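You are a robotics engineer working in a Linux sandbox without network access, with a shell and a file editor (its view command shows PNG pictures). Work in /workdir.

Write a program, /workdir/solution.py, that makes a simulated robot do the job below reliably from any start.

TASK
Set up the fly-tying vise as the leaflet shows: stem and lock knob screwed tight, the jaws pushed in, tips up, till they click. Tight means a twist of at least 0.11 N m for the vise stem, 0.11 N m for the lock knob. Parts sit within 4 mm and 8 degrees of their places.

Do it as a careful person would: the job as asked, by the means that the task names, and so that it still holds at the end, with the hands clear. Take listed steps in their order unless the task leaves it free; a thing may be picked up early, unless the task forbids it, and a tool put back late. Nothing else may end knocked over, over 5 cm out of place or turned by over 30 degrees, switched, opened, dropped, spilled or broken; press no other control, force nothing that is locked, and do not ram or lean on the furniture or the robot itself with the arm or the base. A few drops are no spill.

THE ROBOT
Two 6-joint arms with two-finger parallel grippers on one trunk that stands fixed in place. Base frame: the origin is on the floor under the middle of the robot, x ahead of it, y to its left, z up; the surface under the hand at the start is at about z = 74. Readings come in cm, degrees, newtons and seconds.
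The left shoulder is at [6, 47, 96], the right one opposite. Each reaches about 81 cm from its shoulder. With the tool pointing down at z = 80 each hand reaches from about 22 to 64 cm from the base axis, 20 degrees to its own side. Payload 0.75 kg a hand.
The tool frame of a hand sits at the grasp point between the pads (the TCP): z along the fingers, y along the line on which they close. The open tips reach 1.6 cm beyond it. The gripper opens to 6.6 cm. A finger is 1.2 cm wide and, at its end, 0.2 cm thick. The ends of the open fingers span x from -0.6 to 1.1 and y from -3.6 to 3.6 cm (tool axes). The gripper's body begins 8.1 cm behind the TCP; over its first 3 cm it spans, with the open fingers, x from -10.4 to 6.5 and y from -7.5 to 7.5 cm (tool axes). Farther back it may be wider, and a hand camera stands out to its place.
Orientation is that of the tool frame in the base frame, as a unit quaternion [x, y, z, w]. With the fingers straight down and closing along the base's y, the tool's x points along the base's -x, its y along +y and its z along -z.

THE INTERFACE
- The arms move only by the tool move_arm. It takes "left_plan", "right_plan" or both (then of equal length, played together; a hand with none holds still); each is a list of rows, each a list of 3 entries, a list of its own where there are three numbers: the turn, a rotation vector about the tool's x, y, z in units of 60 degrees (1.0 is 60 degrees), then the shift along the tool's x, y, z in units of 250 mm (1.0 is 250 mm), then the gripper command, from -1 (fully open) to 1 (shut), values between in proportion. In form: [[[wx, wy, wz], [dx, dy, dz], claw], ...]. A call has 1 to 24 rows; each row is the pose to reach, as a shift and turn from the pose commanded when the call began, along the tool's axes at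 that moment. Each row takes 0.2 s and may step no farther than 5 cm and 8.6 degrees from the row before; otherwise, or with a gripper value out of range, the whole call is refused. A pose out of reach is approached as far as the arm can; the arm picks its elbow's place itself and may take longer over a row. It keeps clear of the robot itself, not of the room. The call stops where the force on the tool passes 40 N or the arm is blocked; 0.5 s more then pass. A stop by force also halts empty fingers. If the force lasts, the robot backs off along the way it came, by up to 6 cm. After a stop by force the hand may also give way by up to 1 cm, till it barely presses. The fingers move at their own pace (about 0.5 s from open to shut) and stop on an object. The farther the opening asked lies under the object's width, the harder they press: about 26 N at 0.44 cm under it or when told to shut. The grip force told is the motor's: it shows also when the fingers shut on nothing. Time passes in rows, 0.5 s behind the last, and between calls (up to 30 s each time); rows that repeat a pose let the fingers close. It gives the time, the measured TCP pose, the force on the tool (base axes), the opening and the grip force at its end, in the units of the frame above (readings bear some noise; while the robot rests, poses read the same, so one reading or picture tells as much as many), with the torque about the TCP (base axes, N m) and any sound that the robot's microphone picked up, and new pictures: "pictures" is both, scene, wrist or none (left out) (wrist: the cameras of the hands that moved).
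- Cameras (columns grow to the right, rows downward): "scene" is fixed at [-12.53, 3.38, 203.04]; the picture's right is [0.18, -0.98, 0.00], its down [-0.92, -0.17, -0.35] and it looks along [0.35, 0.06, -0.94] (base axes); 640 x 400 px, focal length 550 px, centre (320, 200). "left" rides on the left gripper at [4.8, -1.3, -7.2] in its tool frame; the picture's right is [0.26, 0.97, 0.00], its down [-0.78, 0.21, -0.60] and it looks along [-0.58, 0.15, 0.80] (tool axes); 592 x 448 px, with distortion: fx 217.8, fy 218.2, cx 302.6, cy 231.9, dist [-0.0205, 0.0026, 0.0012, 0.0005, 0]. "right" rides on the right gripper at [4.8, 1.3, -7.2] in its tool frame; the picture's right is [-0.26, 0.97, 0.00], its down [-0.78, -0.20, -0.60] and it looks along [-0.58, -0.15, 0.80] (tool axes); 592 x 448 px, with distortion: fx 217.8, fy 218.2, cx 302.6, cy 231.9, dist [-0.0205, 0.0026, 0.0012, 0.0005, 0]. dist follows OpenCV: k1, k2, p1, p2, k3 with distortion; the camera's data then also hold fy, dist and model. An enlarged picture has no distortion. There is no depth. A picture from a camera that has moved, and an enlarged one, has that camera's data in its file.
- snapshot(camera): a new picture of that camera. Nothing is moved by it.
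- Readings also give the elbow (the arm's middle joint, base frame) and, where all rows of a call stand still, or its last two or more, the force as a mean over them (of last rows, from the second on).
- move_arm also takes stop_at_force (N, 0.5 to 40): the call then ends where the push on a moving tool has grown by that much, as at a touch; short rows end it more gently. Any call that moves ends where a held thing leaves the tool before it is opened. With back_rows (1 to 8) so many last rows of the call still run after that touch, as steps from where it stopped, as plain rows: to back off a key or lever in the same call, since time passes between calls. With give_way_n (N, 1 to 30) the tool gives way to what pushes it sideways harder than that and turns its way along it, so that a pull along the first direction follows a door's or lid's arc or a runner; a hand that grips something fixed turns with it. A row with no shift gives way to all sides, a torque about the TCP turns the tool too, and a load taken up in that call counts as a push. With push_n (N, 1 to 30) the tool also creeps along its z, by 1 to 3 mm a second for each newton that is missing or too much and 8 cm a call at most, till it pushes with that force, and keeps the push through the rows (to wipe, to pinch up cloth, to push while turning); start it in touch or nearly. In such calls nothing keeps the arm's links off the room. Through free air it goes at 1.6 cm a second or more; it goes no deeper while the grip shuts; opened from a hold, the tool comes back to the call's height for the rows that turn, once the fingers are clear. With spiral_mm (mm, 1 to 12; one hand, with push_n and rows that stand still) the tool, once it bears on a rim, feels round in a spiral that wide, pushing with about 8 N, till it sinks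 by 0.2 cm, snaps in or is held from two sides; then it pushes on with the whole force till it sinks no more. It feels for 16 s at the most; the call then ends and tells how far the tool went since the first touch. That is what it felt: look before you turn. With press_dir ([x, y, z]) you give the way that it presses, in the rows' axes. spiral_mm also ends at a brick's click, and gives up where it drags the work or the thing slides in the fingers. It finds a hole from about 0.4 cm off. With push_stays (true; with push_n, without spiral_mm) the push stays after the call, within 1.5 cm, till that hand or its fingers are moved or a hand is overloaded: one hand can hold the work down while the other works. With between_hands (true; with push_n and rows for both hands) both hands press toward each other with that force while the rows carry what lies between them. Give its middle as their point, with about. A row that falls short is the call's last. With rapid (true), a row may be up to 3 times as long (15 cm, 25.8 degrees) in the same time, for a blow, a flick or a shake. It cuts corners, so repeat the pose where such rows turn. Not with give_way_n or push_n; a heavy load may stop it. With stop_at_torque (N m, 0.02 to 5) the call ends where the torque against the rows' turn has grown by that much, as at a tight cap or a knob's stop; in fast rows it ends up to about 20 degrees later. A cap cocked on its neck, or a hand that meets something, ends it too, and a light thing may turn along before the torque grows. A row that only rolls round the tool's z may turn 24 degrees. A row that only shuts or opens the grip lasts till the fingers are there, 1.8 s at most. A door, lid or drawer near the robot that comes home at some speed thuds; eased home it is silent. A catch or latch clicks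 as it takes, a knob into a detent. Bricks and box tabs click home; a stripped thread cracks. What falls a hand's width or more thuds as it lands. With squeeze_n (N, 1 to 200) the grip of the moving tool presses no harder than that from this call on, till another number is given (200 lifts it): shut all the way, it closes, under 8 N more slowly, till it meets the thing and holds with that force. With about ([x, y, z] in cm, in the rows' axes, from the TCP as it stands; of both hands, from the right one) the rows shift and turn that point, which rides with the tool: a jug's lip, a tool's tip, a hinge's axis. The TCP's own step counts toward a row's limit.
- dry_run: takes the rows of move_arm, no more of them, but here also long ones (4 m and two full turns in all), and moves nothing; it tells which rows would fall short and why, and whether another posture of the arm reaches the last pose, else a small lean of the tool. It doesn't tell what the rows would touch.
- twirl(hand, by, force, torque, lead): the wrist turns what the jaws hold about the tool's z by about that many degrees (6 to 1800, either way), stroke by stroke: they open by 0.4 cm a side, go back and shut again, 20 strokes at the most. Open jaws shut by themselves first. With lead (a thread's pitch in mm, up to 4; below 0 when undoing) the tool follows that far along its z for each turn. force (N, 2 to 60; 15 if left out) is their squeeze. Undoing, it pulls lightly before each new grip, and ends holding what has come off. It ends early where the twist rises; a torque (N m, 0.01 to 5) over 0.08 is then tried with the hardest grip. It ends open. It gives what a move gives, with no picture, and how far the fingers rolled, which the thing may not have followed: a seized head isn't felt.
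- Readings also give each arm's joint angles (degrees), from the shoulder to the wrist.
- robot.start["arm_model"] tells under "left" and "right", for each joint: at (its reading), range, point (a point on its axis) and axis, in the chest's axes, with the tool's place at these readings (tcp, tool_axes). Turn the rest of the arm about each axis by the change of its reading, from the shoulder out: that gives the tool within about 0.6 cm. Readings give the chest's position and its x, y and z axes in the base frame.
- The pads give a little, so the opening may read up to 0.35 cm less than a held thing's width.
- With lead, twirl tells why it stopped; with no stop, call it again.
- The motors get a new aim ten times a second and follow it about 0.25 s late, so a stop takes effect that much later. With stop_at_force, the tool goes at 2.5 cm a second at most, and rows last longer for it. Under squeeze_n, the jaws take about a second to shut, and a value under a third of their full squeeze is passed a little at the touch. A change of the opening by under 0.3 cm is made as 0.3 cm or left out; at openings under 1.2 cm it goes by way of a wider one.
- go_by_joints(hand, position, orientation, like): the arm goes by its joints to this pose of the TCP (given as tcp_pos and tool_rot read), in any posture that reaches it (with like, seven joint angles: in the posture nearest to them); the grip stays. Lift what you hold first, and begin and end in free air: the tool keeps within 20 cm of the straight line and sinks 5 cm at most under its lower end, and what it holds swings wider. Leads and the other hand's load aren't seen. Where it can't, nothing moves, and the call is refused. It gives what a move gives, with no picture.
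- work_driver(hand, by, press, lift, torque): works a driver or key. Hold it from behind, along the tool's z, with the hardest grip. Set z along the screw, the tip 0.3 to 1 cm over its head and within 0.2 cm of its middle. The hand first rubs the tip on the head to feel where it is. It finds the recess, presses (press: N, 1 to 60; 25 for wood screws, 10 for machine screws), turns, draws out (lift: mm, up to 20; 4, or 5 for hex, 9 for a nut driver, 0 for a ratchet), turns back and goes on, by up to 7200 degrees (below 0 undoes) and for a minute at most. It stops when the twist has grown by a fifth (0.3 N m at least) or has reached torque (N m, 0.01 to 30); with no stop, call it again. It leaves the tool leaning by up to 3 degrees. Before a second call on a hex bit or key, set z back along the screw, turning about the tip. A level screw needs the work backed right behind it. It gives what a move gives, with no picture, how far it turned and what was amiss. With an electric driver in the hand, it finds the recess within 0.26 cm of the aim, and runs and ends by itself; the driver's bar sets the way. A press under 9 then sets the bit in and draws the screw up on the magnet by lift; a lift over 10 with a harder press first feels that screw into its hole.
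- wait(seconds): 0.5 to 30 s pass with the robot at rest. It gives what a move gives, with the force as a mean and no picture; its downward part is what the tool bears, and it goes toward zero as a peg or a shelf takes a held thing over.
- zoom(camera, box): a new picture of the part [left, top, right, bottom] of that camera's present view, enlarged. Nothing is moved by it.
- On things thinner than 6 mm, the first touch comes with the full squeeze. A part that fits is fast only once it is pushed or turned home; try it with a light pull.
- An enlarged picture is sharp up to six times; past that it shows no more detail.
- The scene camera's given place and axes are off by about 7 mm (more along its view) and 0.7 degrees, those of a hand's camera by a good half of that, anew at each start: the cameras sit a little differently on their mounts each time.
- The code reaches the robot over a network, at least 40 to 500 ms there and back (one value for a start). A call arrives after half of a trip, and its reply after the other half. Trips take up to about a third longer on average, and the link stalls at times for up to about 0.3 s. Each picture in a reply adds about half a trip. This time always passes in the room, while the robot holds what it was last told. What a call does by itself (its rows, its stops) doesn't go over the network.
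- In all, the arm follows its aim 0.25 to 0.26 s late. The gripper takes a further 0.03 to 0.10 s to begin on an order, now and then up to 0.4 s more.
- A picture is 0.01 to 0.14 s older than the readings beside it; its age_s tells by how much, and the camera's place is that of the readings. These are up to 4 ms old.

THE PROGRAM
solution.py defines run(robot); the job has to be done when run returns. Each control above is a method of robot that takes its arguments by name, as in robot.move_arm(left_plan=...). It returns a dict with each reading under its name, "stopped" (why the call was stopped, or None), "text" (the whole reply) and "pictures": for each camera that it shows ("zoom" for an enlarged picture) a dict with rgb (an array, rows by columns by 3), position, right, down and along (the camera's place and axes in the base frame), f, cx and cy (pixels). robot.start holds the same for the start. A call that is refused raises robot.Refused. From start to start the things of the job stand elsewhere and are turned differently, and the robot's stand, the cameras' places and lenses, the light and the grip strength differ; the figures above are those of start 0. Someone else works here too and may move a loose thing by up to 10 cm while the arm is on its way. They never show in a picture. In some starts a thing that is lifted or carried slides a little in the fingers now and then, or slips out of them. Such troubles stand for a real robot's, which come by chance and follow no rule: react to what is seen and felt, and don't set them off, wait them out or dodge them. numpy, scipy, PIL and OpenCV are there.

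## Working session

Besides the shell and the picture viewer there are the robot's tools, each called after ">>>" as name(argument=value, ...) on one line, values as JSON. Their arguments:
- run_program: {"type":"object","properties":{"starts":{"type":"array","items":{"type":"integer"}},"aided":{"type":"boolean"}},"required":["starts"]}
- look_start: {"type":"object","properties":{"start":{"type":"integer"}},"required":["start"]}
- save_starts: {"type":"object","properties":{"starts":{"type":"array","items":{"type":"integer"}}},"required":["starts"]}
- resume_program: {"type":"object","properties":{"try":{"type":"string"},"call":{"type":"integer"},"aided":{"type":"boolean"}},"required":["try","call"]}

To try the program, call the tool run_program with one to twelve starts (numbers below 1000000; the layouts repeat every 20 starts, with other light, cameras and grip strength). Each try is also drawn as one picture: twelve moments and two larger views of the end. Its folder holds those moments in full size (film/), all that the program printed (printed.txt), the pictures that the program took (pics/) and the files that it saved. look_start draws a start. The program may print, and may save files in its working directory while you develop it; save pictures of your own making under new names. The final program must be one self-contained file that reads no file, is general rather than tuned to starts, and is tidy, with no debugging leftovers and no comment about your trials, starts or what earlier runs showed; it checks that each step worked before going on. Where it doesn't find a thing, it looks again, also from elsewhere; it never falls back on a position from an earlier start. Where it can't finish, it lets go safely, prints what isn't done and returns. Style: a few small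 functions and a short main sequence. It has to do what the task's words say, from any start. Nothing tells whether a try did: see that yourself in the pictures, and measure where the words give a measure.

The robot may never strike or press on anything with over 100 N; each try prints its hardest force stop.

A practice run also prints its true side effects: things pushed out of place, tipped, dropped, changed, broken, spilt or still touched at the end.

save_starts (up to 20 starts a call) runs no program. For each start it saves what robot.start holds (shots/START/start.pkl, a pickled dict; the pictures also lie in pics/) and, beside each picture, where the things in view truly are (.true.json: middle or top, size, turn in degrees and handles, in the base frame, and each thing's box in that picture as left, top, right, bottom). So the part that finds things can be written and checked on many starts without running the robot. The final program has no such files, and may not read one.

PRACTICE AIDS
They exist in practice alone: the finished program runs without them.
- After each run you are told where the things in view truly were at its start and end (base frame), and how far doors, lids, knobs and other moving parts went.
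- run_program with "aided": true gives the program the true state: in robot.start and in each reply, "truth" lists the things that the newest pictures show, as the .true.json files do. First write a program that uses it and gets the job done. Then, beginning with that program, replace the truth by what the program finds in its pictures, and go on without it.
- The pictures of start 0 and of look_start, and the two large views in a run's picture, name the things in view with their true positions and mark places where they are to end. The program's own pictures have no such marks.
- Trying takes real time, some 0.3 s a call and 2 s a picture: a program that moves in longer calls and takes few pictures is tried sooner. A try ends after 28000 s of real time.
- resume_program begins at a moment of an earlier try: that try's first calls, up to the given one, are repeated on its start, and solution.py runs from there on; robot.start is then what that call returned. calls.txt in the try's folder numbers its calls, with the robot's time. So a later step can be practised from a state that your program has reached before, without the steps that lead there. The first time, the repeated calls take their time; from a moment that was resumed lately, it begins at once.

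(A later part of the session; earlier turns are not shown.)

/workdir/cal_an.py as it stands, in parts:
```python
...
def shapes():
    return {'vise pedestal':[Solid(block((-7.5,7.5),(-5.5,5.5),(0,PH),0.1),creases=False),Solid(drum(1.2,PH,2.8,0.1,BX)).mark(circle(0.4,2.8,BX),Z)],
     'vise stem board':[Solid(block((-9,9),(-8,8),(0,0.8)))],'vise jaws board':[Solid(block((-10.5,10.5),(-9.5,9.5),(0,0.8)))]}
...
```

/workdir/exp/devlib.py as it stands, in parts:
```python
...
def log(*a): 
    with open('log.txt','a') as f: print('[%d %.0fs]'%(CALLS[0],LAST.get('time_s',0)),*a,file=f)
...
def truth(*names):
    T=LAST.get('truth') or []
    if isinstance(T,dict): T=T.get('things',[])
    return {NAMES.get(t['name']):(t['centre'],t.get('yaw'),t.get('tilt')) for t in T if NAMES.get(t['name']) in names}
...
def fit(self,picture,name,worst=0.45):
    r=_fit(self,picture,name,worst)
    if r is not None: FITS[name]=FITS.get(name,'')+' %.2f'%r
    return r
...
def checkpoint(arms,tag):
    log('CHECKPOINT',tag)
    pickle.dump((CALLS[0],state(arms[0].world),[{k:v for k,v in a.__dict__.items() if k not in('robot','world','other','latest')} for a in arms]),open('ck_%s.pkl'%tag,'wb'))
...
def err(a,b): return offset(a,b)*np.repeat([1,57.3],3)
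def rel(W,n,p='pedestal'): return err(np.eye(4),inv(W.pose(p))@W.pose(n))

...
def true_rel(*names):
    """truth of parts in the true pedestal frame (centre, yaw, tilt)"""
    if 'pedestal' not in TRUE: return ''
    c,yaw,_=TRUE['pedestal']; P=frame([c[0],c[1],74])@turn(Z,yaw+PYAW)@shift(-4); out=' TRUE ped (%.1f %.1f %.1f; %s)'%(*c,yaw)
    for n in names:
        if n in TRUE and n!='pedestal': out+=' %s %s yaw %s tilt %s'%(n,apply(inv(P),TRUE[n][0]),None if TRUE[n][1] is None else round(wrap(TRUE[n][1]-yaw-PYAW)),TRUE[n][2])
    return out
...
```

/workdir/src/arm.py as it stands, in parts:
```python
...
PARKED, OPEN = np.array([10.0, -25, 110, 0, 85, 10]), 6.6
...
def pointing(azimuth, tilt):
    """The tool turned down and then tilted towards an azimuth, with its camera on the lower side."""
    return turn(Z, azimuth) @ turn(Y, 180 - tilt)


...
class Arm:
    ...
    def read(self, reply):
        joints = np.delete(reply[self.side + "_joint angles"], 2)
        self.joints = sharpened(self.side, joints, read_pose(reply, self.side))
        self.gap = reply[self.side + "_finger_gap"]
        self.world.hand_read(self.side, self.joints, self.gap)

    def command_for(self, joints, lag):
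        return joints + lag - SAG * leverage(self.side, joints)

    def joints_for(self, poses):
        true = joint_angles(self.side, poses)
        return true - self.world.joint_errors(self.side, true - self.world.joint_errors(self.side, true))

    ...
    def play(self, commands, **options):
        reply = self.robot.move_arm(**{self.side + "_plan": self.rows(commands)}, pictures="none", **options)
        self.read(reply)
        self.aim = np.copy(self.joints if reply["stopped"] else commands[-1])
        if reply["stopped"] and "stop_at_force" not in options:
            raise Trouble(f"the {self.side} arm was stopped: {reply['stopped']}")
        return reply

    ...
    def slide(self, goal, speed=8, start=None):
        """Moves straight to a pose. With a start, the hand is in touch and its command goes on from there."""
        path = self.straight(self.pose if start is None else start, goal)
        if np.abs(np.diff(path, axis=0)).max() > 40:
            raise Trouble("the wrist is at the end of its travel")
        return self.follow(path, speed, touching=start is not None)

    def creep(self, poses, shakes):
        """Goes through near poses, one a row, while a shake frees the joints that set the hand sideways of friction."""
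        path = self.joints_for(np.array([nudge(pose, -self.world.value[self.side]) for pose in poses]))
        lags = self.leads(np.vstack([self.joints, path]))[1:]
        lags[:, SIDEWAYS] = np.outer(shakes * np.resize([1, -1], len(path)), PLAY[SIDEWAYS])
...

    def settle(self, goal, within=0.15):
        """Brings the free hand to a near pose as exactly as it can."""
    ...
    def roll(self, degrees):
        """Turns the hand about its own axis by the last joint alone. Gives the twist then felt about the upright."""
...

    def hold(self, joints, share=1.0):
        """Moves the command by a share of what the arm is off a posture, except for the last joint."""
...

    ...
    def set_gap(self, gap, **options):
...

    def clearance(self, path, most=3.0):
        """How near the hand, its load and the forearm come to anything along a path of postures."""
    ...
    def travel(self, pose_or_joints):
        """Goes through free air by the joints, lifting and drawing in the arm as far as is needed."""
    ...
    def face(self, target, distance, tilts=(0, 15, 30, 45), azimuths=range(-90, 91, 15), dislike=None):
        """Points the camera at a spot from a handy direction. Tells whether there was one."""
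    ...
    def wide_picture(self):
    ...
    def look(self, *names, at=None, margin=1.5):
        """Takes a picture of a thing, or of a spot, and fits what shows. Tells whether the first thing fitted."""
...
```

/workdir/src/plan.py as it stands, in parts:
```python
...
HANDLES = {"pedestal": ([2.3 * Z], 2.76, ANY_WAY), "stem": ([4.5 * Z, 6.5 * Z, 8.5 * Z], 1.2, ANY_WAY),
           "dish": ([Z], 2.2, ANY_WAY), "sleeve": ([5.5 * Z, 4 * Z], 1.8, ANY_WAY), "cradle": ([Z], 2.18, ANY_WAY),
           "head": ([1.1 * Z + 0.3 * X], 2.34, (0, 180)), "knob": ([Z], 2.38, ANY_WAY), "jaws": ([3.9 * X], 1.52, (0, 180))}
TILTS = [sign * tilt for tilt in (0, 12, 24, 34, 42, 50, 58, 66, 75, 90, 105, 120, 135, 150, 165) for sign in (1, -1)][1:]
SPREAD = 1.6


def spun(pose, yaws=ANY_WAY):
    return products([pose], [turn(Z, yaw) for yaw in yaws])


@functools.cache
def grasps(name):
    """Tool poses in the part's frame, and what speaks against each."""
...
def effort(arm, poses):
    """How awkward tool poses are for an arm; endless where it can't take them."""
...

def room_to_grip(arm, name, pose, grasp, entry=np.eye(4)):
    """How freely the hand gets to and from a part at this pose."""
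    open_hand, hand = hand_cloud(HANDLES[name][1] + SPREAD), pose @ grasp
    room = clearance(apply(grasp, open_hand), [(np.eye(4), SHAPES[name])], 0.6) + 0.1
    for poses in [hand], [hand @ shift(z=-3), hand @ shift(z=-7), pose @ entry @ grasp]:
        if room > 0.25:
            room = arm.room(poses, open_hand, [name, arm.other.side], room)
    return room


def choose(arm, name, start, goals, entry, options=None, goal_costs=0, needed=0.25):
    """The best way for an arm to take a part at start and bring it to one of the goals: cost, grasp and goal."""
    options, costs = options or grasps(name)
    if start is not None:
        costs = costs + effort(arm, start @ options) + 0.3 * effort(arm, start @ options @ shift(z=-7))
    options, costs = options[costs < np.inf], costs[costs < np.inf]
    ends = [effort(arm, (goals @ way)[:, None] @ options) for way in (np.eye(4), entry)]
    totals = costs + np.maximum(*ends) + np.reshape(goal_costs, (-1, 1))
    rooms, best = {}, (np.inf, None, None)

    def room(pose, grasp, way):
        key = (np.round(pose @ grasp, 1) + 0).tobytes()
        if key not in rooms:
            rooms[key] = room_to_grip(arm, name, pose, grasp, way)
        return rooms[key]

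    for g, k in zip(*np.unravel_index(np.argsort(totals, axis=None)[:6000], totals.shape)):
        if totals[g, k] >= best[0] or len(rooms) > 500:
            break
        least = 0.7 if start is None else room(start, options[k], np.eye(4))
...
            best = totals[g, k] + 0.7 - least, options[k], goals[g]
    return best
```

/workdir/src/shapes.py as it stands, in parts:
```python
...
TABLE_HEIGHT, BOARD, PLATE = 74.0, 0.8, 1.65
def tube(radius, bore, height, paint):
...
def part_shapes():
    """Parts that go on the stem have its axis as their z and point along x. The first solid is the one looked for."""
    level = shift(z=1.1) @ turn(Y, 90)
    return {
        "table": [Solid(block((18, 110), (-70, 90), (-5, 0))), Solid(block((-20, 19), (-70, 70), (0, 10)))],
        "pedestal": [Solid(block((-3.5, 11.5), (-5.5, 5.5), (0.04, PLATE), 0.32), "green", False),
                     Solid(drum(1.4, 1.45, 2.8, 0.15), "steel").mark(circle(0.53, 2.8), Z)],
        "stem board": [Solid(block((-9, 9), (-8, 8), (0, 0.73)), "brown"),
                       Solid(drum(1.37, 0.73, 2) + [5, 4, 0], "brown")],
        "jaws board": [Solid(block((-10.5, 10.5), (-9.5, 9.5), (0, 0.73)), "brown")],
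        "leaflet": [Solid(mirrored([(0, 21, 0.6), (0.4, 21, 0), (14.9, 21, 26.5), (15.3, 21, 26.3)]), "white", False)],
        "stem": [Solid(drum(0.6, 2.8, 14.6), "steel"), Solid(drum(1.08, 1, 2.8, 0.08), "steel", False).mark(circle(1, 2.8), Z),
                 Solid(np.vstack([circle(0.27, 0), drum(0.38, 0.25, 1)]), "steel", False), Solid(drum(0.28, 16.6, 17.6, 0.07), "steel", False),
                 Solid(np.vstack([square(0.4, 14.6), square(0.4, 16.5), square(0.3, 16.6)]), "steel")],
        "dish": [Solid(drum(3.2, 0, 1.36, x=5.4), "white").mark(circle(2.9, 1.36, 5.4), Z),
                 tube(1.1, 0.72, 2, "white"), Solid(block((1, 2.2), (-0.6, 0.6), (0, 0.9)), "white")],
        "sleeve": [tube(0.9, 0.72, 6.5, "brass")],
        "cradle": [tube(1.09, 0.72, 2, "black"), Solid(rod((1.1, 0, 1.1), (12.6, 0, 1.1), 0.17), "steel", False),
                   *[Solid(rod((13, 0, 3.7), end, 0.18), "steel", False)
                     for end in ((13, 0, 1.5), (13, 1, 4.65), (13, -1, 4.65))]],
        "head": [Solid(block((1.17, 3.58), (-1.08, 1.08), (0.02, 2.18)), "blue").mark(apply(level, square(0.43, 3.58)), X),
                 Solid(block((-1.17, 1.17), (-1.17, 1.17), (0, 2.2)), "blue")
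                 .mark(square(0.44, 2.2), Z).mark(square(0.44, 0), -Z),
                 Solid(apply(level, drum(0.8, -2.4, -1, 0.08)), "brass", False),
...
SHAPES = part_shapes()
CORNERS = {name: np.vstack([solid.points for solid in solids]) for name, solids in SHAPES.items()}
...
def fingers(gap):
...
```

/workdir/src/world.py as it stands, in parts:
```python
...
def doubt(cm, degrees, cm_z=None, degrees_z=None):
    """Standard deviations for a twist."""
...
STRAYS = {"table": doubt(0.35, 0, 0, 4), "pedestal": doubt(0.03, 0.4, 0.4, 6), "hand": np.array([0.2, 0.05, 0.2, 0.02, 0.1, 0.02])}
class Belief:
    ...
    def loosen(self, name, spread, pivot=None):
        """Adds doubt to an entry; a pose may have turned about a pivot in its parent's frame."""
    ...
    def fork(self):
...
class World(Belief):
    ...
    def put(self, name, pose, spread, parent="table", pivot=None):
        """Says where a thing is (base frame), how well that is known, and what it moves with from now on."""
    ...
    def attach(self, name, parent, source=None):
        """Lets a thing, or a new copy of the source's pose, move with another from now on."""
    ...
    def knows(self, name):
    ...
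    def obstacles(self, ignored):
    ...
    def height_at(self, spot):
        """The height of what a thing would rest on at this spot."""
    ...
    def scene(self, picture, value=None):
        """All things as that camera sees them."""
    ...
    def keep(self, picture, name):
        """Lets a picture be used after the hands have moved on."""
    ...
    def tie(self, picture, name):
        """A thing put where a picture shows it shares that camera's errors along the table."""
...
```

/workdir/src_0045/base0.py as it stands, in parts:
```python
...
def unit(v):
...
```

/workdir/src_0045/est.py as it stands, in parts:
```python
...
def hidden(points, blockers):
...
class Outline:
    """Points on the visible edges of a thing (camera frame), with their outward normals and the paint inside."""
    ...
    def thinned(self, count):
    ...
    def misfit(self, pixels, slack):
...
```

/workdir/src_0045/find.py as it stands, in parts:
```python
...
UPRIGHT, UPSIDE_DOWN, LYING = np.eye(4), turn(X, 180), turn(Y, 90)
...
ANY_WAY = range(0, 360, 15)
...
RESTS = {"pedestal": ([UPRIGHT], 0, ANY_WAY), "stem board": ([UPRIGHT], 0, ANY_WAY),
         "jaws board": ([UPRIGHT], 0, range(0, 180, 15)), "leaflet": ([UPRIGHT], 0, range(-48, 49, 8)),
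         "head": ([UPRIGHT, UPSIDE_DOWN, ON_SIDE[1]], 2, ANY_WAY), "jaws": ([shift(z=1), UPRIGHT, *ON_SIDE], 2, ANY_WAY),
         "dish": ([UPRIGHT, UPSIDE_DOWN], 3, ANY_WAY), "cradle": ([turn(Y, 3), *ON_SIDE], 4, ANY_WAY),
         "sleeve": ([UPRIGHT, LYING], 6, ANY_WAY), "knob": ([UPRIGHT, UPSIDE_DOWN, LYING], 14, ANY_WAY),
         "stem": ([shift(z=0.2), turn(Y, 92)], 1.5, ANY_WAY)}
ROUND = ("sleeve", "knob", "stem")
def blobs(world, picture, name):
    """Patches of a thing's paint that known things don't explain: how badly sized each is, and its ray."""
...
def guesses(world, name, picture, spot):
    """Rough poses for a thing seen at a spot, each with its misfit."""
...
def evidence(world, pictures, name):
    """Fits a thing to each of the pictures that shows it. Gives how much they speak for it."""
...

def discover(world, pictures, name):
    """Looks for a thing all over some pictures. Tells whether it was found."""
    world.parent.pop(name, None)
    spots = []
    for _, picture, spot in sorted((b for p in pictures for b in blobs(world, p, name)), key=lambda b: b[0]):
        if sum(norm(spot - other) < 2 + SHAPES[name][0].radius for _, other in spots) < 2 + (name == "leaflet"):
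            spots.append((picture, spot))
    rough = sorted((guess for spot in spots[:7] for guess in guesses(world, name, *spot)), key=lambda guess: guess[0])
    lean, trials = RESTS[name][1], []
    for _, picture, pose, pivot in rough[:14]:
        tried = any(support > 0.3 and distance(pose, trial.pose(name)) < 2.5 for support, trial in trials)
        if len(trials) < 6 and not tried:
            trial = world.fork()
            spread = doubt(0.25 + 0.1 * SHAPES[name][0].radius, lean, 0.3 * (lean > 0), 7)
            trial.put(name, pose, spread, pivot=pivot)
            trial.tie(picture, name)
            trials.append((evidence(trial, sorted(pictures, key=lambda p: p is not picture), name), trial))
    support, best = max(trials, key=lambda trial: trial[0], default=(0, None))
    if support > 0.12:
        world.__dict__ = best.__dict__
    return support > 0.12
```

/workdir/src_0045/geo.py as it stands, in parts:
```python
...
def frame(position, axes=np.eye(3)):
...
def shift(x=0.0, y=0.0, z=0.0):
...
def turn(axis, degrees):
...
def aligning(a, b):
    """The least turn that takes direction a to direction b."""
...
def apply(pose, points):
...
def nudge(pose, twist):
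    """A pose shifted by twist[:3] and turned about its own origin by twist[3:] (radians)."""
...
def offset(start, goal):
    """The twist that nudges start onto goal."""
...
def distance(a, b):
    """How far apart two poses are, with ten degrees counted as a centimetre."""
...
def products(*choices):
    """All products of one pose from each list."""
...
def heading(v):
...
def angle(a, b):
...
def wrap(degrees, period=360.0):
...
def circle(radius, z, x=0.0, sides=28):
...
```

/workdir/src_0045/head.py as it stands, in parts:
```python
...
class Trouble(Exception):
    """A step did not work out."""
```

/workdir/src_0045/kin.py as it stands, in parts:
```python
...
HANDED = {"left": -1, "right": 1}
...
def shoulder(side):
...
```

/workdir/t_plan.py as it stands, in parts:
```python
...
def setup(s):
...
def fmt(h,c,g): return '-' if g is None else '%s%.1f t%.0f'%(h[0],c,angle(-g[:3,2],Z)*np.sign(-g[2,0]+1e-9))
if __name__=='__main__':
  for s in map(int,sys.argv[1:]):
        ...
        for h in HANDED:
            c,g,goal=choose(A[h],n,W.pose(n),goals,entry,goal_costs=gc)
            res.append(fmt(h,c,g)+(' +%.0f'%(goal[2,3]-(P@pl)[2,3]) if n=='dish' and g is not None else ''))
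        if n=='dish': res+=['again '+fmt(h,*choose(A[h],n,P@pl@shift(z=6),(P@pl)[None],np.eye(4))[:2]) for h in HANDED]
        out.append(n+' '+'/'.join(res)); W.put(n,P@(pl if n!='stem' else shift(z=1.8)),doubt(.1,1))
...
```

View /workdir/v/a.png

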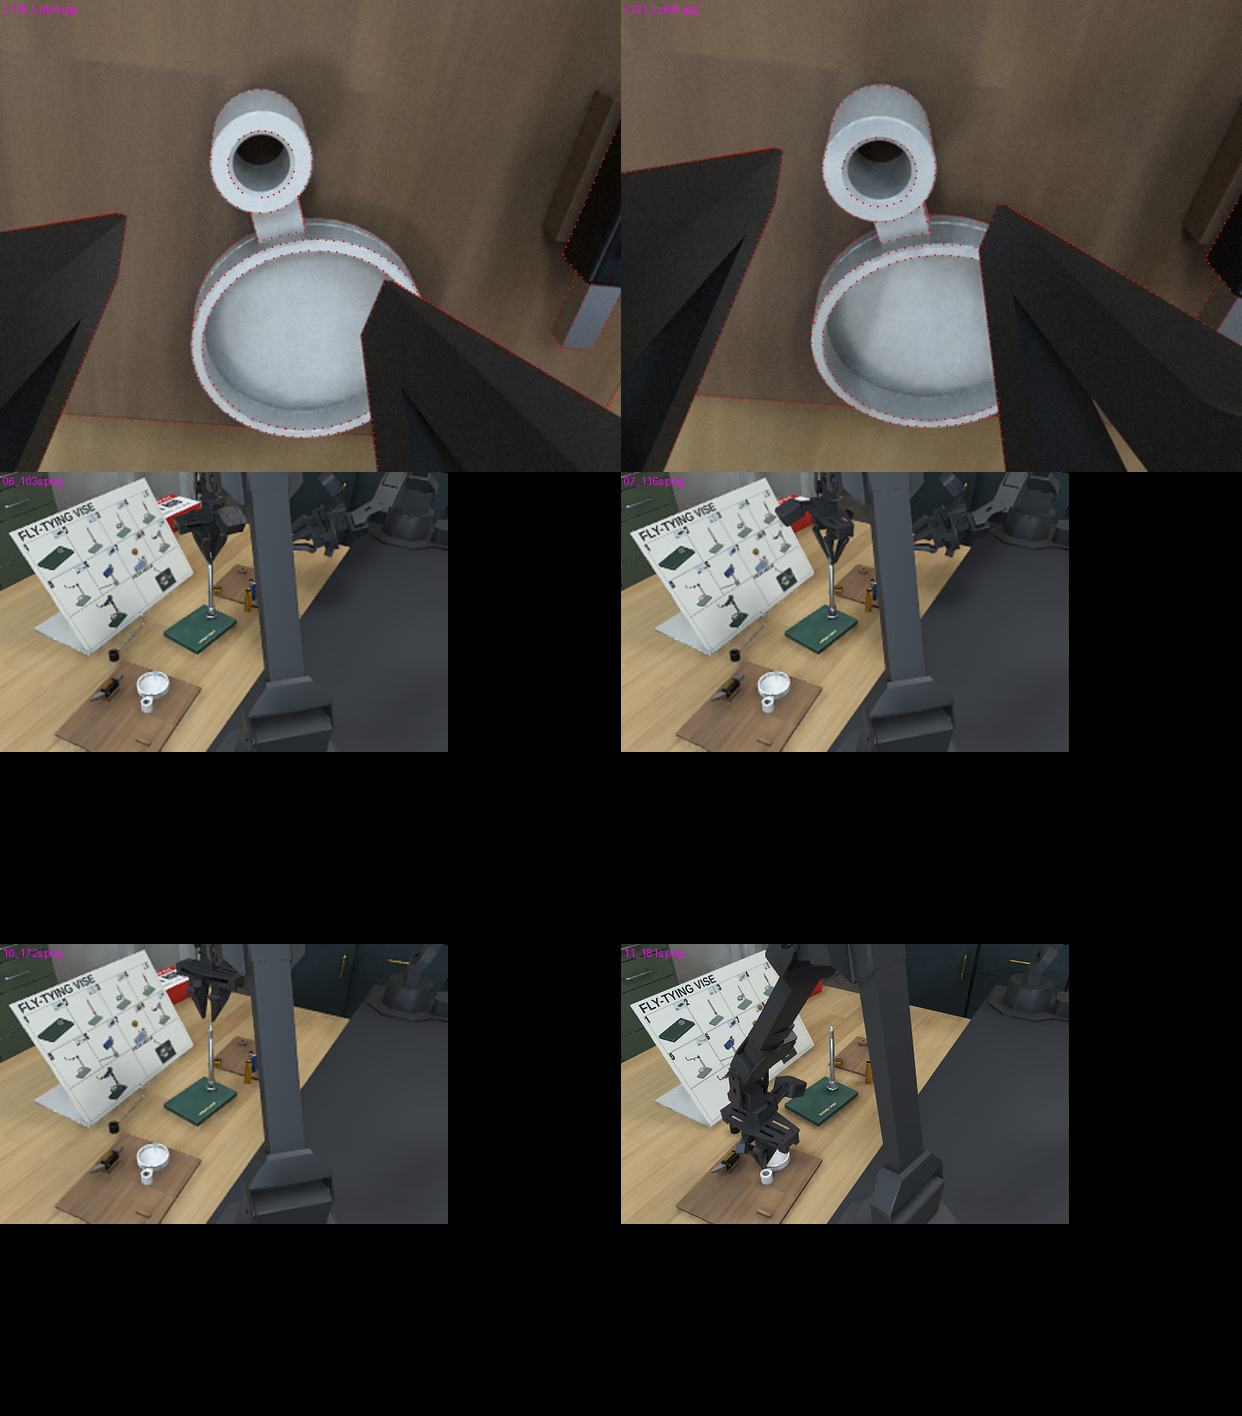

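```bash
cd /workdir && grep 'look' runs/022_start19/log.txt | sed -n '4,12p' | cut -c1-200; python3 - <<'EOF'
p='src/shapes.py'; s=open(p).read()
s=s.replace("tube(1.1, 0.72, 2","tube(1.1, 0.63, 2")
open(p,'w').write(s)

p='src/plan.py'; s=open(p).read()
s=s.replace("def room_to_grip(arm, name, pose, grasp, entry=np.eye(4)):","def room_to_grip(arm, name, pose, grasp, entry):")
s=s.replace("pose @ entry @ grasp]","frame(entry) @ hand]")
a=s.index('def choose(')
s=s[:a]+'''def choose(arm, name, start, goals, goal_costs, entry):
    """The best way for an arm to bring a part to one of the goals, coming from the side of the entry vector.

    The part is taken at start, or is in the hand if that is None. Gives the cost, the grasp and the goal."""
    if start is None:
        options, costs, needed = inv(arm.world.value[name])[None], np.zeros(1), 0.05
    else:
        (options, costs), needed = grasps(name), 0.25
        costs = costs + effort(arm, start @ options) + 0.3 * effort(arm, start @ options @ shift(z=-7))
    options, costs = options[costs < np.inf], costs[costs < np.inf]
    ends = [effort(arm, (frame(way) @ goals)[:, None] @ options) for way in (0 * entry, entry)]
    totals = costs + np.maximum(*ends) + np.reshape(goal_costs, (-1, 1))
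    rooms, best = {}, (np.inf, None, None)

    def room(pose, grasp, way):
        key = (np.round(pose @ grasp, 1) + 0).tobytes()
        if key not in rooms:
            rooms[key] = room_to_grip(arm, name, pose, grasp, way)
        return rooms[key]

    for g, k in zip(*np.unravel_index(np.argsort(totals, axis=None), totals.shape)):
        if totals[g, k] >= best[0] or len(rooms) > (3000 if best[1] is None else 600):
            break
        least = 0.7 if start is None else room(start, options[k], 0 * Z)
        least = min(least, room(goals[g], options[k], entry)) if least > needed else least
        if least > needed and totals[g, k] + 0.7 - least < best[0]:
            best = totals[g, k] + 0.7 - least, options[k], goals[g]
    return best


def goals_for(world, name):
    """The poses in which a part may be let go on the vise, what speaks against each, and the entry vector."""
    (place, way, run), pedestal = PLACES[name], world.pose("pedestal")
    shorts = np.array([0, 3, 5, 7] if name == "dish" else [0])
    goals = products(spun(pedestal @ place, range(0, 360, max(PERIODS.get(name, 360), 15))),
                     [frame(-way * short) for short in shorts])
    return goals, np.resize(0.6 * np.sqrt(shorts), len(goals)), pedestal[:3, :3] @ way * -(run + 1)


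def spare_places(arms, name):
    """Clear places to lay a part down, each with how hard it is to bring it to the vise from there, like goals_for."""
    world, poses, costs = arms[0].world, [], []
    others = world.obstacles([name, *HANDED, "table", "stem board", "jaws board"])
    spots = sorted(itertools.product(range(30, 54, 3), range(-14, 30, 3), [0]), key=lambda s: norm(np.subtract(s, (35, 2, 0))))
    for rest in RESTS[name][0]:
        corners, found = apply(rest, CORNERS[name]), 0
        rest = frame(-corners.mean(0) * [1, 1, 0] - corners[:, 2].min() * Z) @ rest
        for spot in spots:
            level = {world.height_at(point) for point in spot + circle(np.ptp(corners, axis=0)[:2].max() / 2 + 1, 0, sides=8)}
            turned = products([frame(spot + max(level) * Z)], spun(np.eye(4), range(0, 360, 45)), [rest])
            if found < 3 and len(level) == 1 and clearance(np.vstack([apply(p, CORNERS[name]) for p in turned]), others, 4) > 3:
                found += 1
                for pose in turned:
                    if name not in ROUND or abs(rest[2, 2]) < 0.9 or not np.allclose(pose[:3, 3], poses[-1][:3, 3] if poses else 0):
                        onward = min(choose(arm, name, pose, *goals_for(world, name))[0] for arm in arms)
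                    poses.append(pose)
                    costs.append(min(onward, 6 + angle(pose[:3, 2], Z) / 30))
    return np.array(poses), np.array(costs), 3 * Z
'''
s=s.replace('''SPREAD = 1.6
''','''SPREAD = 1.6
# For each part, in the leaflet's order: where it is set on the pedestal, the way it goes in, and for how far.
PLACES = {"stem": (shift(z=2.3) @ turn(Z, -2), -Z, 0.5), "dish": (shift(z=4.6), -Z, 14.8),
          "sleeve": (shift(z=6.6), -Z, 12.8), "cradle": (shift(z=13.1) @ turn(Z, -50), -Z, 6.3),
          "head": (shift(z=16.4), -Z, 3.0), "knob": (shift(z=19.0), -Z, 0.4), "jaws": (shift(1.58, 0, 17.5), -X, 2.0)}
PERIODS = {"stem": 90, "sleeve": 1, "knob": 1}
''')
open(p,'w').write(s)

p='src/find.py'; s=open(p).read()
a=s.index('def discover(')
s=s[:a]+'''def stem_guesses(world, name, picture):
    """Rough poses for a part that may be on the vise, each with its misfit."""
    (place, way, run), scene = PLACES[name], world.scene(picture)
    yaws = [0] if name in ROUND or name == "jaws" else ANY_WAY
    for pose in products([place], [frame(-way * short) for short in np.arange(0, run, 0.7)], spun(np.eye(4), yaws)):
        outline = Outline(picture, scene["pedestal"][0] @ pose, SHAPES[name], [scene[picture.side]], 70).thinned(70)
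        if outline.shown > 0.4:
            yield outline.misfit(outline.pixels, 0.5 * outline.scales), picture, world.pose("pedestal") @ pose, None


def discover(world, pictures, name, on_vise=False):
    """Looks for a thing all over some pictures, and learns its pose if it is found."""
    blank, spots = world.fork(), []
    blank.parent.pop(name, None)
    for _, picture, spot in sorted((b for p in pictures for b in blobs(blank, p, name)), key=lambda b: b[0]):
        if sum(norm(spot - other) < 2 + SHAPES[name][0].radius for _, other in spots) < 2 + (name == "leaflet"):
            spots.append((picture, spot))
    rough = sorted((guess for spot in spots[:7] for guess in guesses(blank, name, *spot)), key=lambda guess: guess[0])
    if on_vise:
        rough[:0] = sorted(stem_guesses(blank, name, pictures[-1]), key=lambda guess: guess[0])[:2]
    lean, trials = RESTS[name][1], []
    for _, picture, pose, pivot in rough[:14]:
        tried = any(support > 0.3 and distance(pose, trial.pose(name)) < 2.5 for support, trial in trials)
        if len(trials) < 6 + 2 * on_vise and not tried:
            trial = blank.fork()
            if pivot is None:
                trial.put(name, pose, doubt(0.3 if name == "jaws" else 0.05, 1.5, 0.4, 7), "pedestal")
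            else:
                trial.put(name, pose, doubt(0.25 + 0.1 * SHAPES[name][0].radius, lean, 0.3 * (lean > 0), 7), pivot=pivot)
                trial.tie(picture, name)
            trials.append((evidence(trial, sorted(pictures, key=lambda p: p is not picture), name), trial))
    support, best = max(trials, key=lambda trial: trial[0], default=(0, None))
    log('discover', name, [round(float(s), 2) for s, _ in trials], best and (best.parent[name], err(np.eye(4), best.pose(name))), truth(name))  #dev
    if support > 0.12:
        world.__dict__ = best.__dict__


def take_stock(world, pictures, on_vise=None):
    """Checks the things on the table against some pictures, and looks for those that are missing."""
    for name in sorted(RESTS, key=lambda name: name == on_vise):
        if name not in world.parent:
            discover(world, pictures, name, name == on_vise and world.knows("pedestal"))
        elif world.parent[name] == "table":
            trial, showing = world.fork(), [p for p in pictures if world.outline(p, name).shown > 0.6]
            trial.loosen(name, STRAYS["table"])
            if showing and evidence(trial, showing, name) < 0.08:
                discover(world, pictures, name)
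'''
open(p,'w').write(s)
EOF
cat > src/job.py <<'EOF'
# ---------------------------------------------------------------- looking about

OUTLOOKS = {"left": [(38, 15), (53, 15), (55, 38), (39, 42)], "right": [(38, -18), (52, -15), (51, 4), (37, 0)]}


def nearer(arms, spot):
    return min(arms, key=lambda arm: norm(spot - shoulder(arm.side)))


def survey(arms, wanted, outlooks=None):
    """Photographs the table from above, from new places each time, until the wanted things are found."""
    world = arms[0].world
    rounds = [{side: np.add(spots, by) for side, spots in OUTLOOKS.items()} for by in ((0, 0), (-5, 6), (5, -6))]
    for spots in [outlooks] * bool(outlooks) + rounds:
        pictures = []
        for arm in arms:
            for spot in spots.get(arm.side, ()):
                arm.other.travel(PARKED)
                if arm.face(np.r_[spot, TABLE_HEIGHT], 36):
                    pictures.append(arm.wide_picture())
                    world.keep(pictures[-1], f"view {len(pictures)}")
        if world.knows("pedestal"):
            arms[0].travel(PARKED)
            watch(arms[1], apply(world.pose("pedestal"), 12 * Z), 32)
            pictures.append(arms[1].wide_picture())
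        take_stock(world, pictures, wanted[-1] if world.knows("pedestal") else None)
        if all(map(world.knows, wanted)):
            return
    raise Trouble("not found: " + ", ".join(name for name in wanted if not world.knows(name)))


def watch(arm, spot, distance=24):
    """Has the free hand look at a spot from the side, across the other camera's line of sight."""
    world = arm.world
    sight = unit(spot - world.pose(arm.other.side + " camera")[:3, 3])
    ring, azimuths = spot + circle(1.6, 0, sides=6), heading(spot - shoulder(arm.side)) + np.arange(-60, 61, 15)

    def dislike(eye):
        blockers = [(frame(-eye[:3]) @ pose, solids) for pose, solids in world.obstacles([arm.side, "stem", "table"])]
        return 1.5 * (unit(spot - eye[:3]) @ sight) ** 2 + hidden(ring - eye[:3], blockers).mean()

    return arm.face(spot, distance, (70, 60, 80, 50, 40), azimuths, dislike)


def read_square(arm):
    """Looks closely at the stem's square to learn how it is turned."""
    world = arm.world
    top = apply(world.pose("stem"), 15.8 * Z)
    arm.other.travel(PARKED)
    arm.face(top, 19, (50, 40, 60, 30, 15), heading(top - shoulder(arm.side)) + np.arange(-45, 46, 15))
    if not arm.look("stem", at=top, margin=3):
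        raise Trouble("the stem is not where it was")
    trials = []
    for yaw in range(0, 90, 15):
        trial = world.fork()
        trial.value["stem"] = world.value["stem"] @ turn(Z, yaw)
        trial.loosen("stem", doubt(0.02, 0, 0.02, 6))
        trials.append((trial.fit(arm.latest, "stem") or 1, trial))
    log('square', [(round(float(m), 2), round(wrap(heading(t.pose('stem')[:3, 0]), 90))) for m, t in trials], truth('stem'))  #dev
    world.__dict__ = min(trials, key=lambda trial: trial[0])[1].__dict__


def place_of(world, name, short=0.0):
    """Where a part is to be set, or that far short of it, turned about its axis no more than it has to be."""
    place, way, _ = PLACES[name]
    goal, pose = world.pose("pedestal") @ place @ frame(-way * short), world.pose(name)
    yaw = heading((inv(goal) @ aligning(pose[:3, 2], goal[:3, 2]) @ pose)[:3, 0])
    return goal @ turn(Z, yaw - wrap(yaw, PERIODS.get(name, 360)))


def miss(world, name):
    """How far a part is off its place, along and about the axes of that place, in cm and degrees."""
    return offset(np.eye(4), inv(place_of(world, name)) @ world.pose(name)) * np.repeat([1, 180 / np.pi], 3)


def sunk(world, name):
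    """How deep a part is in its seat, or minus one if it is beside it."""
    (_, way, run), off = PLACES[name], miss(world, name)[:3]
    return off @ way + run if norm(np.cross(off, way)) < 0.3 + 0.03 * run else -1


# ---------------------------------------------------------------- taking and laying down

def approach(arm, name, grasp):
    """Brings the open hand round a part, looking on the way."""
    world = arm.world
    arm.other.travel(PARKED)
    arm.set_gap(HANDLES[name][1] + SPREAD)
    arm.travel(world.pose(name) @ grasp @ shift(z=-7))
    for back in 3, 0:
        if not arm.look(name):
            raise Trouble("the " + name + " is not where it was")
        arm.slide(world.pose(name) @ grasp @ shift(z=-back))
    arm.settle(world.pose(name) @ grasp, 0.25)


def holds(arm, name):
    return -0.55 < arm.gap - HANDLES[name][1] < 0.3


def grip(arm, name):
    """Shuts the hand on a part, which then lies squarely between the fingers."""
    world, (points, _, sides) = arm.world, HANDLES[name]
    arm.set_gap(0)
    arm.rest()
    log('grip', name, arm.gap, (inv(arm.pose) @ world.pose(name))[:3, 3])  #dev
    if not holds(arm, name):
        raise Trouble("the grip on the " + name + " missed")
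    pose = inv(arm.pose) @ world.pose(name)
    handle = min(apply(pose, points), key=norm)
    across = pose[:3, :3] @ (pose[1, :3] * ([1, 1, 0] if len(sides) > 2 else Y))
    pose = frame(handle * [1, 0, 1]) @ aligning(across, Y) @ frame(-handle) @ pose
    spread = np.r_[0.15, 0.07, 0.15, np.radians([1.2, 3, 1.2])]
    world.put(name, arm.pose @ pose, spread, arm.side, apply(arm.pose, handle))


def take(arms, name, goals, costs, entry, dearest=np.inf):
    """Grips a part with the hand that can best bring it to one of the goals. Gives that arm, or None."""
    world = arms[0].world
    ends = [world.pose(name) @ flip for flip in [np.eye(4), shift(z=6.5) @ UPSIDE_DOWN][:1 + (name == "sleeve")]]
    plans = [(*choose(arm, name, pose, goals, costs, entry), arm, pose) for arm in arms for pose in ends]
    cost, grasp, _, arm, pose = min(plans, key=lambda plan: plan[0])
    if cost >= dearest:
        return None
    log('plan', name, arm.side, '%.2f' % cost, grasp[:3, 3], 'tilt %.0f' % (angle(-grasp[:3, 2], Z) * np.sign(-grasp[2, 0])))  #dev
    if pose is not ends[0]:
        world.put(name, pose, doubt(0.4, 3), world.parent[name])
    approach(arm, name, grasp)
    grip(arm, name)
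    return arm


def fetch(arms, name):
    """Takes up a part for the vise; if no hand can bring it there at once, it is first laid down more handily."""
    world = arms[0].world
    if name == "stem":
        read_square(nearer(arms, world.pose(name)[:3, 3]))
    arm = direct = take(arms, name, *goals_for(world, name))
    if not direct:
        places = spare_places(arms, name)
        arm = take(arms, name, *places)
    if not arm:
        raise Trouble("there is no way to take the " + name)
    arm.slide(shift(z=3) @ arm.pose)
    arm.look(name)
    if not direct:
        lay_aside(arm, name, places)


def hand_for(arm, name, goal):
    """The tool pose that brings a held part to a goal."""
    return goal @ inv(arm.world.value[name])


def let_go(arm, name, parent, spread):
    world = arm.world
    world.attach(name, parent)
    arm.set_gap(HANDLES[name][1] + SPREAD)
    arm.rest()
    world.loosen(name, spread)
    arm.slide(arm.pose @ shift(z=-6))


def lay_aside(arm, name, places):
    """Lays a held part down in one of some spare places."""
    goal = choose(arm, name, None, *places)[2]
    if goal is None:
        raise Trouble("there is no place to lay the " + name + " down")
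    log('aside', name, err(np.eye(4), goal))  #dev
    arm.other.travel(PARKED)
    arm.travel(hand_for(arm, name, shift(z=3) @ goal))
    arm.look(name)
    arm.slide(hand_for(arm, name, shift(z=-0.3) @ goal), 4)
    let_go(arm, name, "table", doubt(0.2, 4, 0.2, 4))
    if not arm.look(name):
        raise Trouble("the " + name + " has rolled away")


def draw_near(arm):
    """Slides the pedestal towards the arm if the hand could not stand upright over the top of the stem."""
    world, start = arm.world, arm.world.pose("pedestal")
    out = (start[:3, 3] - shoulder(arm.side)) * [1, 1, 0]
    if norm(out) < FARTHEST:
        return
    pull = unit(out) * (FARTHEST - 0.7) - out
    grasp = choose(arm, "pedestal", start, (frame(pull) @ start)[None], 0, 0 * Z)[1]
    if grasp is None:
        raise Trouble("the pedestal is out of reach")
    approach(arm, "pedestal", grasp)
    arm.set_gap(0)
    begin = aim = arm.pose
    for _ in range(3):
        left = (pull - offset(begin, arm.pose)[:3]) * [1, 1, 0]
        if norm(left) > 0.4:
            arm.slide(frame(left) @ aim, 4, aim)
            aim = frame(left) @ aim
    arm.slide(arm.pose, 4, aim)
    moved = offset(begin, arm.pose)[:3] * [1, 1, 0]
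    arm.set_gap(HANDLES["pedestal"][1] + SPREAD)
    arm.rest()
    world.put("pedestal", frame(moved) @ world.pose("pedestal"), doubt(0.3, 0, 0, 8))
    arm.slide(arm.pose @ shift(z=-7))
    if not arm.look("pedestal"):
        raise Trouble("the pedestal is not where it was drawn")
    log('pulled', pull, moved, true_rel())  #dev


# ---------------------------------------------------------------- setting parts on the vise

def inspect(arm, name):
    """Both cameras look closely at where a held part meets the vise. Tells whether either saw the part."""
    world, host = arm.world, {"stem": "pedestal", "jaws": "head", "knob": "head"}.get(name, "stem")
    for looker in arm, arm.other:
        world.loosen(looker.side, doubt(0.08, 0.1))
    world.loosen(name, doubt(0.04, 0.3))
    world.loosen("pedestal", doubt(0.08, 0, 0, 0.5))
    return any([looker.look(name, host, at=world.pose(name)[:3, 3], margin=4) for looker in (arm.other, arm)])


def mate(arm, name):
    """Pecks with a held part at the mouth of its seat until it has gone in."""
    world, trim, (_, way, run) = arm.world, np.zeros(3), PLACES[name]
    enough = min(0.7 * run, 0.45)

    def goal(depth):
        return hand_for(arm, name, frame(place_of(world, name)[:3, :3] @ trim) @ place_of(world, name, run - depth))

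    def push(depths, shakes):
        arm.creep([goal(depth) for depth in depths], shakes)
        inspect(arm, name)
        log('peck', name, miss(world, name), 'sunk %.2f' % sunk(world, name), 'trim', trim, LAST[arm.side + '_contact_force'], true_rel(name))  #dev
        return sunk(world, name)

    for _ in range(8):
        arm.slide(goal(-0.9), 5)
        if not inspect(arm, name):
            raise Trouble("the " + name + " is not in the hand")
        arm.settle(goal(-0.9), 0.6)
        depth = push(np.r_[-0.9, np.linspace(-0.9, 0.8, 11), 0.8, 0.8], np.r_[np.linspace(2.6, 0.7, 6), 0, [1.2] * 6, 0])
        if -0.5 < depth < enough:
            depth = push([0.9, 1, 1.1, 1.2, 1.3, 1.3, 1.3, 1.3], [2] * 7 + [0])
        if depth > enough:
            return
        trim -= 0.25 * np.clip(miss(world, name)[:3], -0.4, 0.4) * (way == 0)
    raise Trouble("the " + name + " does not go in")


def guide(arm, name, goal):
    """Moves a held part that is on the stem to a goal, with a slight shake so that it doesn't catch."""
    start = arm.world.pose(name)
    shares = np.r_[np.linspace(0, 1, int(distance(start, goal) / 0.4) + 4), 1, 1]
    for part in np.array_split(shares, len(shares) // 24 + 1):
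        arm.creep([hand_for(arm, name, nudge(start, s * offset(start, goal))) for s in part],
                  np.r_[np.full(len(part) - 1, 1.2), 0])
        log('guide', name, miss(arm.world, name), LAST[arm.side + '_contact_force'])  #dev


def amiss(world, name, slack=1.0):
    off = miss(world, name)
    return off[2] > 0.25 * slack or abs(off[5]) > 3 * slack


def lay(arm, name, short=0.0):
    """Takes a part down the stem to its place, or that far short of it, sets it right by sight and lets go."""
    world = arm.world
    guide(arm, name, place_of(world, name, short - 0.3))
    watch(arm.other, place_of(world, name, short + 1)[:3, 3])
    for _ in range(0 if short else 4):
        world.loosen(name, doubt(0.1, 1, 0.1, 1))
        world.loosen("pedestal", doubt(0.1, 0, 0, 1))
        for looker in arm.other, arm:
            looker.look(name, "stem", "pedestal", margin=3)
        log('lay', name, miss(world, name), LAST[arm.side + '_contact_force'], true_rel(name))  #dev
        if not amiss(world, name, 0.5):
            break
        guide(arm, name, place_of(world, name, -0.5))
    let_go(arm, name, "pedestal", doubt(0.1, 2, 1 if short else 0.2, 2))
    if not any([looker.look(name, "pedestal", margin=3) for looker in (arm.other, arm)]):
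        raise Trouble("the " + name + " has not stayed where it was laid")
    log('laid', name, miss(world, name), true_rel(name))  #dev


def set_in(arm, name):
    """Carries a held part to the vise and sets it on."""
    world, (place, way, run) = arm.world, PLACES[name]
    goal = choose(arm, name, None, *goals_for(world, name))[2]
    if goal is None:
        raise Trouble("the " + name + " lies badly in the hand")
    short = round(-way @ (inv(world.pose("pedestal") @ place) @ goal)[:3, 3], 1)
    arm.travel(hand_for(arm, name, goal @ frame(way * (short - run - 2.5))))
    watch(arm.other, place_of(world, name, run + 0.4)[:3, 3])
    for looker in arm.other, arm:
        looker.look(name, *(["pedestal"] if name == "stem" else ["stem", "pedestal"]))
    mate(arm, name)
    checkpoint([arm, arm.other][::-HANDED[arm.side]], name + '_in')  #dev
    if name in THREADS:
        arm.rest()
        arm.slide(arm.pose)
        let_go(arm, name, "pedestal", doubt(0.05, 1, 0.1, 4))
    else:
        lay(arm, name, short)


# ---------------------------------------------------------------- screwing

# For each threaded part: the height at which it is turned, its width there, its lead, and its height when tight.
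THREADS = {"stem": (16.7, 0.8, 0.125, 1.8), "knob": (1.9, 2.38, 0.1, 18.6)}
FARTHEST = 55.2


def straddle(arm, name):
    """Brings the open hand down over a threaded part that sits in its place."""
    world, (height, width, *_) = arm.world, THREADS[name]

    def grasp():
        pose = world.pose(name)
        options = spun(frame(apply(pose, height * Z)) @ pointing(heading(pose[:3, 0]), 0), range(0, 360, 90))
        return options[np.abs(arm.joints_for(options)[:, 5]).argmin()]

    arm.travel(PARKED)
    watch(arm.other, apply(world.pose(name), (height - 1) * Z))
    if not arm.other.look(name, at=apply(world.pose(name), (height - 1) * Z), margin=3):
        raise Trouble("the " + name + " has not stayed in its seat")
    arm.set_gap(width + SPREAD)
    arm.travel(grasp() @ shift(z=-3.5))
    for back in 2, 0:
        arm.look(name, "pedestal", at=apply(world.pose(name), (height - 2) * Z), margin=5)
        arm.settle(grasp() @ shift(z=-back))
    log('straddle', err(grasp(), arm.pose), miss(world, name), true_rel(name))  #dev


def tighten(arm, name):
    """Turns a part home stroke by stroke, in short steps where it may come tight. Gives the twist reached."""
    world, (_, width, lead, home), sign = arm.world, THREADS[name], HANDED[arm.side]
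    free, posture = 360 * (world.value[name][2, 3] - home) / lead - 450, arm.joints
    arm.play(arm.command_for(posture, 0)[None])
    idle = np.median([arm.roll(degrees) for degrees in (-30, 10, 10, 10)][1:])
    arm.set_gap(0)
    if abs(arm.gap - width + 0.1) > 0.25:
        raise Trouble("the grip on the " + name + " missed")
    turned, twists, gap = 0, [0], arm.gap
    while turned < 2600 and twists[-1] < 0.19 and min(twists[-4:]) < 0.12:
        if sign * arm.aim[5] > 150:
            arm.set_gap(width + 1.4)
            arm.roll(-270)
            arm.hold(posture, 0.7)
            arm.set_gap(0)
        step = min(165 - sign * arm.aim[5], max(free - turned, 30 if twists[-1] < 0.06 else 6))
        twists.append(arm.roll(step) - idle)
        turned += step
        log('turn %.0f twist %.2f idle %.2f lag %.1f gap %.2f z %.2f' % (turned, twists[-1], idle, (arm.aim - arm.joints)[5], arm.gap, arm.pose[2, 3]))  #dev
    arm.roll(-4)
    arm.set_gap(width + SPREAD)
    arm.rest()
    return max(twists)


def screw(arm, name):
    """Screws a part tight, and checks by sight that it is down."""
    world, (height, _, _, home) = arm.world, THREADS[name]
    straddle(arm, name)
    checkpoint([arm, arm.other], name + '_straddled')  #dev
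    twist = tighten(arm, name)
    yaw = wrap(heading((inv(world.pose("pedestal")) @ arm.pose)[:3, 1]), 90)
    world.put(name, world.pose("pedestal") @ shift(z=home) @ turn(Z, yaw), doubt(0.02, 0.1, 0.15, 4), "pedestal")
    world.loosen("pedestal", doubt(0.3, 0, 0, 3))
    arm.slide(shift(z=3) @ arm.pose)
    arm.look("pedestal", name)
    arm.other.look(name, at=apply(world.pose(name), (height - 1) * Z), margin=3)
    log('tight', name, 'hand yaw %.1f' % yaw, rel(world, name), true_rel(name))  #dev
    return twist > 0.12


# ---------------------------------------------------------------- the job

def free_hands(arms, name):
    """Lets go safely of whatever is held, and backs both hands away."""
    world = arms[0].world
    for arm in arms:
        arm.play(arm.aim[None])
        arm.rest()
        if world.parent.get(name) == arm.side and holds(arm, name):
            if sunk(world, name) > 0.3:
                let_go(arm, name, "pedestal", STRAYS["pedestal"])
            else:
                arm.slide(frame(goals_for(world, name)[2] / PLACES[name][2]) @ arm.pose)
                lay_aside(arm, name, spare_places(arms, name))
        elif arm.clearance(arm.joints[None]) < 2.5:
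            arm.set_gap(max(arm.gap, HANDLES[name][1] + SPREAD))
            arm.slide(arm.pose @ shift(z=-5))


def recover(arms, name):
    """After some trouble, frees the hands and finds out anew where the part and the things round it are."""
    world, outlooks = arms[0].world, None
    free_hands(arms, name)
    if world.knows(name):
        spot = world.pose(name)[:3, 3]
        outlooks = {nearer(arms, spot).side: [spot[:2] + [0, 5], spot[:2] - [0, 5]]}
    world.parent.pop(name, None)
    survey(arms, ["pedestal", name], outlooks)


def advance(arms, name):
    """Takes the next step for a part, by where it is now. Tells whether it is done."""
    world, where = arms[0].world, arms[0].world.parent[name]
    if where == "table":
        if name == "stem":
            draw_near(arms[0])
        fetch(arms, name)
    elif where in HANDED:
        set_in(arms[where == "right"], name)
    elif name in THREADS:
        return screw(arms[0], name)
    elif amiss(world, name):
        arm = take(arms, name, place_of(world, name)[None], 0, 0 * Z)
        if not arm:
            raise Trouble("the " + name + " cannot be reached to set it right")
        lay(arm, name)
    else:
        return True
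    return False


def install(arms, name):
    """Works on a part until it is done, and goes on after troubles."""
    troubles = []
    for _ in range(20):
        try:
            if troubles[-1:] == [True] or not arms[0].world.knows(name):
                recover(arms, name)
            troubles.append(False)
            checkpoint(arms, '%s_%d' % (name, len(troubles)))  #dev
            if advance(arms, name):
                return
        except Trouble as trouble:
            log('TROUBLE', trouble); print('TROUBLE', trouble)  #dev
            troubles.append(True)
            if sum(troubles) > 5:
                raise
    raise Trouble("the " + name + " keeps ending up amiss")
EOF
cat > exp/all1.py <<'EOF'
def run(robot):
    arms=setup(robot)
    survey(arms,list(RESTS)); checkpoint(arms,'survey')
    for name in list(PLACES)[:-1]: install(arms,name)
    checkpoint(arms,'jaws')
EOF
sed -i 's/goals,entry,goal_costs=gc)/goals,gc,entry)/; s/(P@pl)\[None\],np.eye(4))/(P@pl)[None],0,0*Z)/' t_plan.py
cat >> t_plan.py <<'EOF'
EOF
cat > t_relay.py <<'EOF'
exec(open('/workdir/t_plan.py').read().split("if __name__")[0])
for s in map(int,sys.argv[1:]):
    W,A=setup(s); P=W.pose('pedestal'); arms=list(A.values())
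    for n,(pl,way,run) in PLACES.items():
        if n in('knob','sleeve'):
            t0=time.time(); ends=[W.pose(n)]+[W.pose(n)@shift(z=6.5)@UPSIDE_DOWN]*(n=='sleeve')
            d=min(choose(a,n,e,*goals_for(W,n))[0] for a in arms for e in ends); t1=time.time()
            if d==np.inf:
                pls=spare_places(arms,n); t2=time.time(); print(s,n,len(pls[0]),np.round(pls[1][::4],1))
                for a in arms:
                    c,g,goal=choose(a,n,W.pose(n),*pls); print('   ',fmt(a.side,c,g),None if g is None else goal[:3,3],'%.1f %.1f %.1f'%(t1-t0,t2-t1,time.time()-t2))
            else: print(s,n,'direct %.1f %.1fs'%(d,t1-t0))
        W.put(n,P@(pl if n!='stem' else shift(z=1.8)),doubt(.1,1))
EOF
export OMP_NUM_THREADS=1 OPENBLAS_NUM_THREADS=1; timeout 500 python3 t_relay.py 0 4 5 10 16
```

```text
[29 60s] look right stem stem 0.18 0.18 |pedestal 0.32 |stem board 0.10 |jaws board 0.22 |head 0.40 |dish 0.74 |cradle 0.28 |sleeve 0.45 moved [-0.24  0.02  0.03 -0.18 -0.1   0.19]
[33 73s] look left stem stem 0.33 0.31 |stem board 0.21 |head 0.50 |sleeve 0.26 |knob 0.08 moved [ 0.65 -0.29  0.47  1.06 -0.43  0.23]
[34 73s] look right stem stem 0.52 0.27 |pedestal 1.09 0.58 0.54 |stem board 0.54 |jaws board 0.51 |jaws 0.47 |dish 0.33 moved [ 0.16 -0.06  0.16  0.28 -0.18 -0.6 ]
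[36 77s] look left stem stem 0.37 0.36 0.32 |pedestal 0.26 0.32 moved [-0.17 -0.13 -0.01  0.71 -0.28 -0.17]
[37 77s] look right stem stem 0.23 0.22 |pedestal 0.56 0.55 0.62 moved [ 0.03  0.02 -0.05 -0.1   0.05 -0.11]
[40 85s] look left stem stem 0.35 0.39 0.35 |pedestal 0.20 0.22 moved [-0.26 -0.07  0.01 -0.19  0.06 -0.23]
[41 85s] look right stem stem 0.18 0.18 |pedestal 0.46 0.45 0.47 moved [ 0.02  0.    0.06 -0.11  0.08 -0.13]
[43 89s] look left stem stem 0.34 0.37 0.35 |pedestal 0.13 0.09 moved [ 0.01 -0.06  0.04 -0.06 -0.2  -0.03]
[44 89s] look right stem stem 0.24 0.24 |pedestal 0.51 0.45 0.45 moved [-0.01  0.    0.02 -0.13 -0.06  0.05]
0 sleeve 48 [0.7 0.7 0.7 0.7 0.8 0.8 9.  9.  9.  9.  9.  9. ]
    - None 0.4 3.0 0.2
    - None 0.4 3.0 0.3
0 knob 72 [ 1.1  1.1  1.1  1.1  1.2  1.2 12.  12.  12.  12.  12.  12.   1.1  0.9  1.   0.9  1.6  1.1]
    - None 0.0 8.9 0.0
    r2.4 t0 [33.   1.  74.8] 0.0 8.9 0.3
4 sleeve 48 [0.8 0.8 0.8 0.8 0.6 0.6 9.  9.  9.  9.  9.  9. ]
    - None 0.7 9.6 0.1
    - None 0.7 9.6 0.7
4 knob 72 [ 2.2  2.2  1.8  1.8  6.   6.  12.  12.  12.  12.  12.  12.   9.   1.4  9.   1.3  1.5  1. ]
    - None 0.3 10.3 0.0
    - None 0.3 10.3 0.2
5 sleeve direct 1.2 0.1s
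5 knob 72 [ 1.7  1.7  1.6  1.6  2.   2.  12.  12.  12.  12.  12.  12.   1.1  1.   1.   0.9  1.4  1.1]
    - None 0.0 7.8 0.0
    - None 0.0 7.8 0.1
10 sleeve direct 1.4 0.1s
10 knob 72 [ 6.   6.   6.   6.   6.   6.  12.  12.  12.  12.  12.  12.   1.2  1.   1.2  1.   1.1  1. ]
    - None 0.2 7.7 0.0
    r3.1 t-50 [36.76  4.   75.2 ] 0.2 7.7 0.3
16 sleeve direct 1.8 0.1s
16 knob 72 [ 1.7  1.7  1.6  1.6  1.5  1.5 12.  12.  12.  12.  12.  12.   9.   9.   1.1  1.   1.   0.9]
    - None 0.0 8.3 0.0
    - None 0.0 8.3 0.0
```

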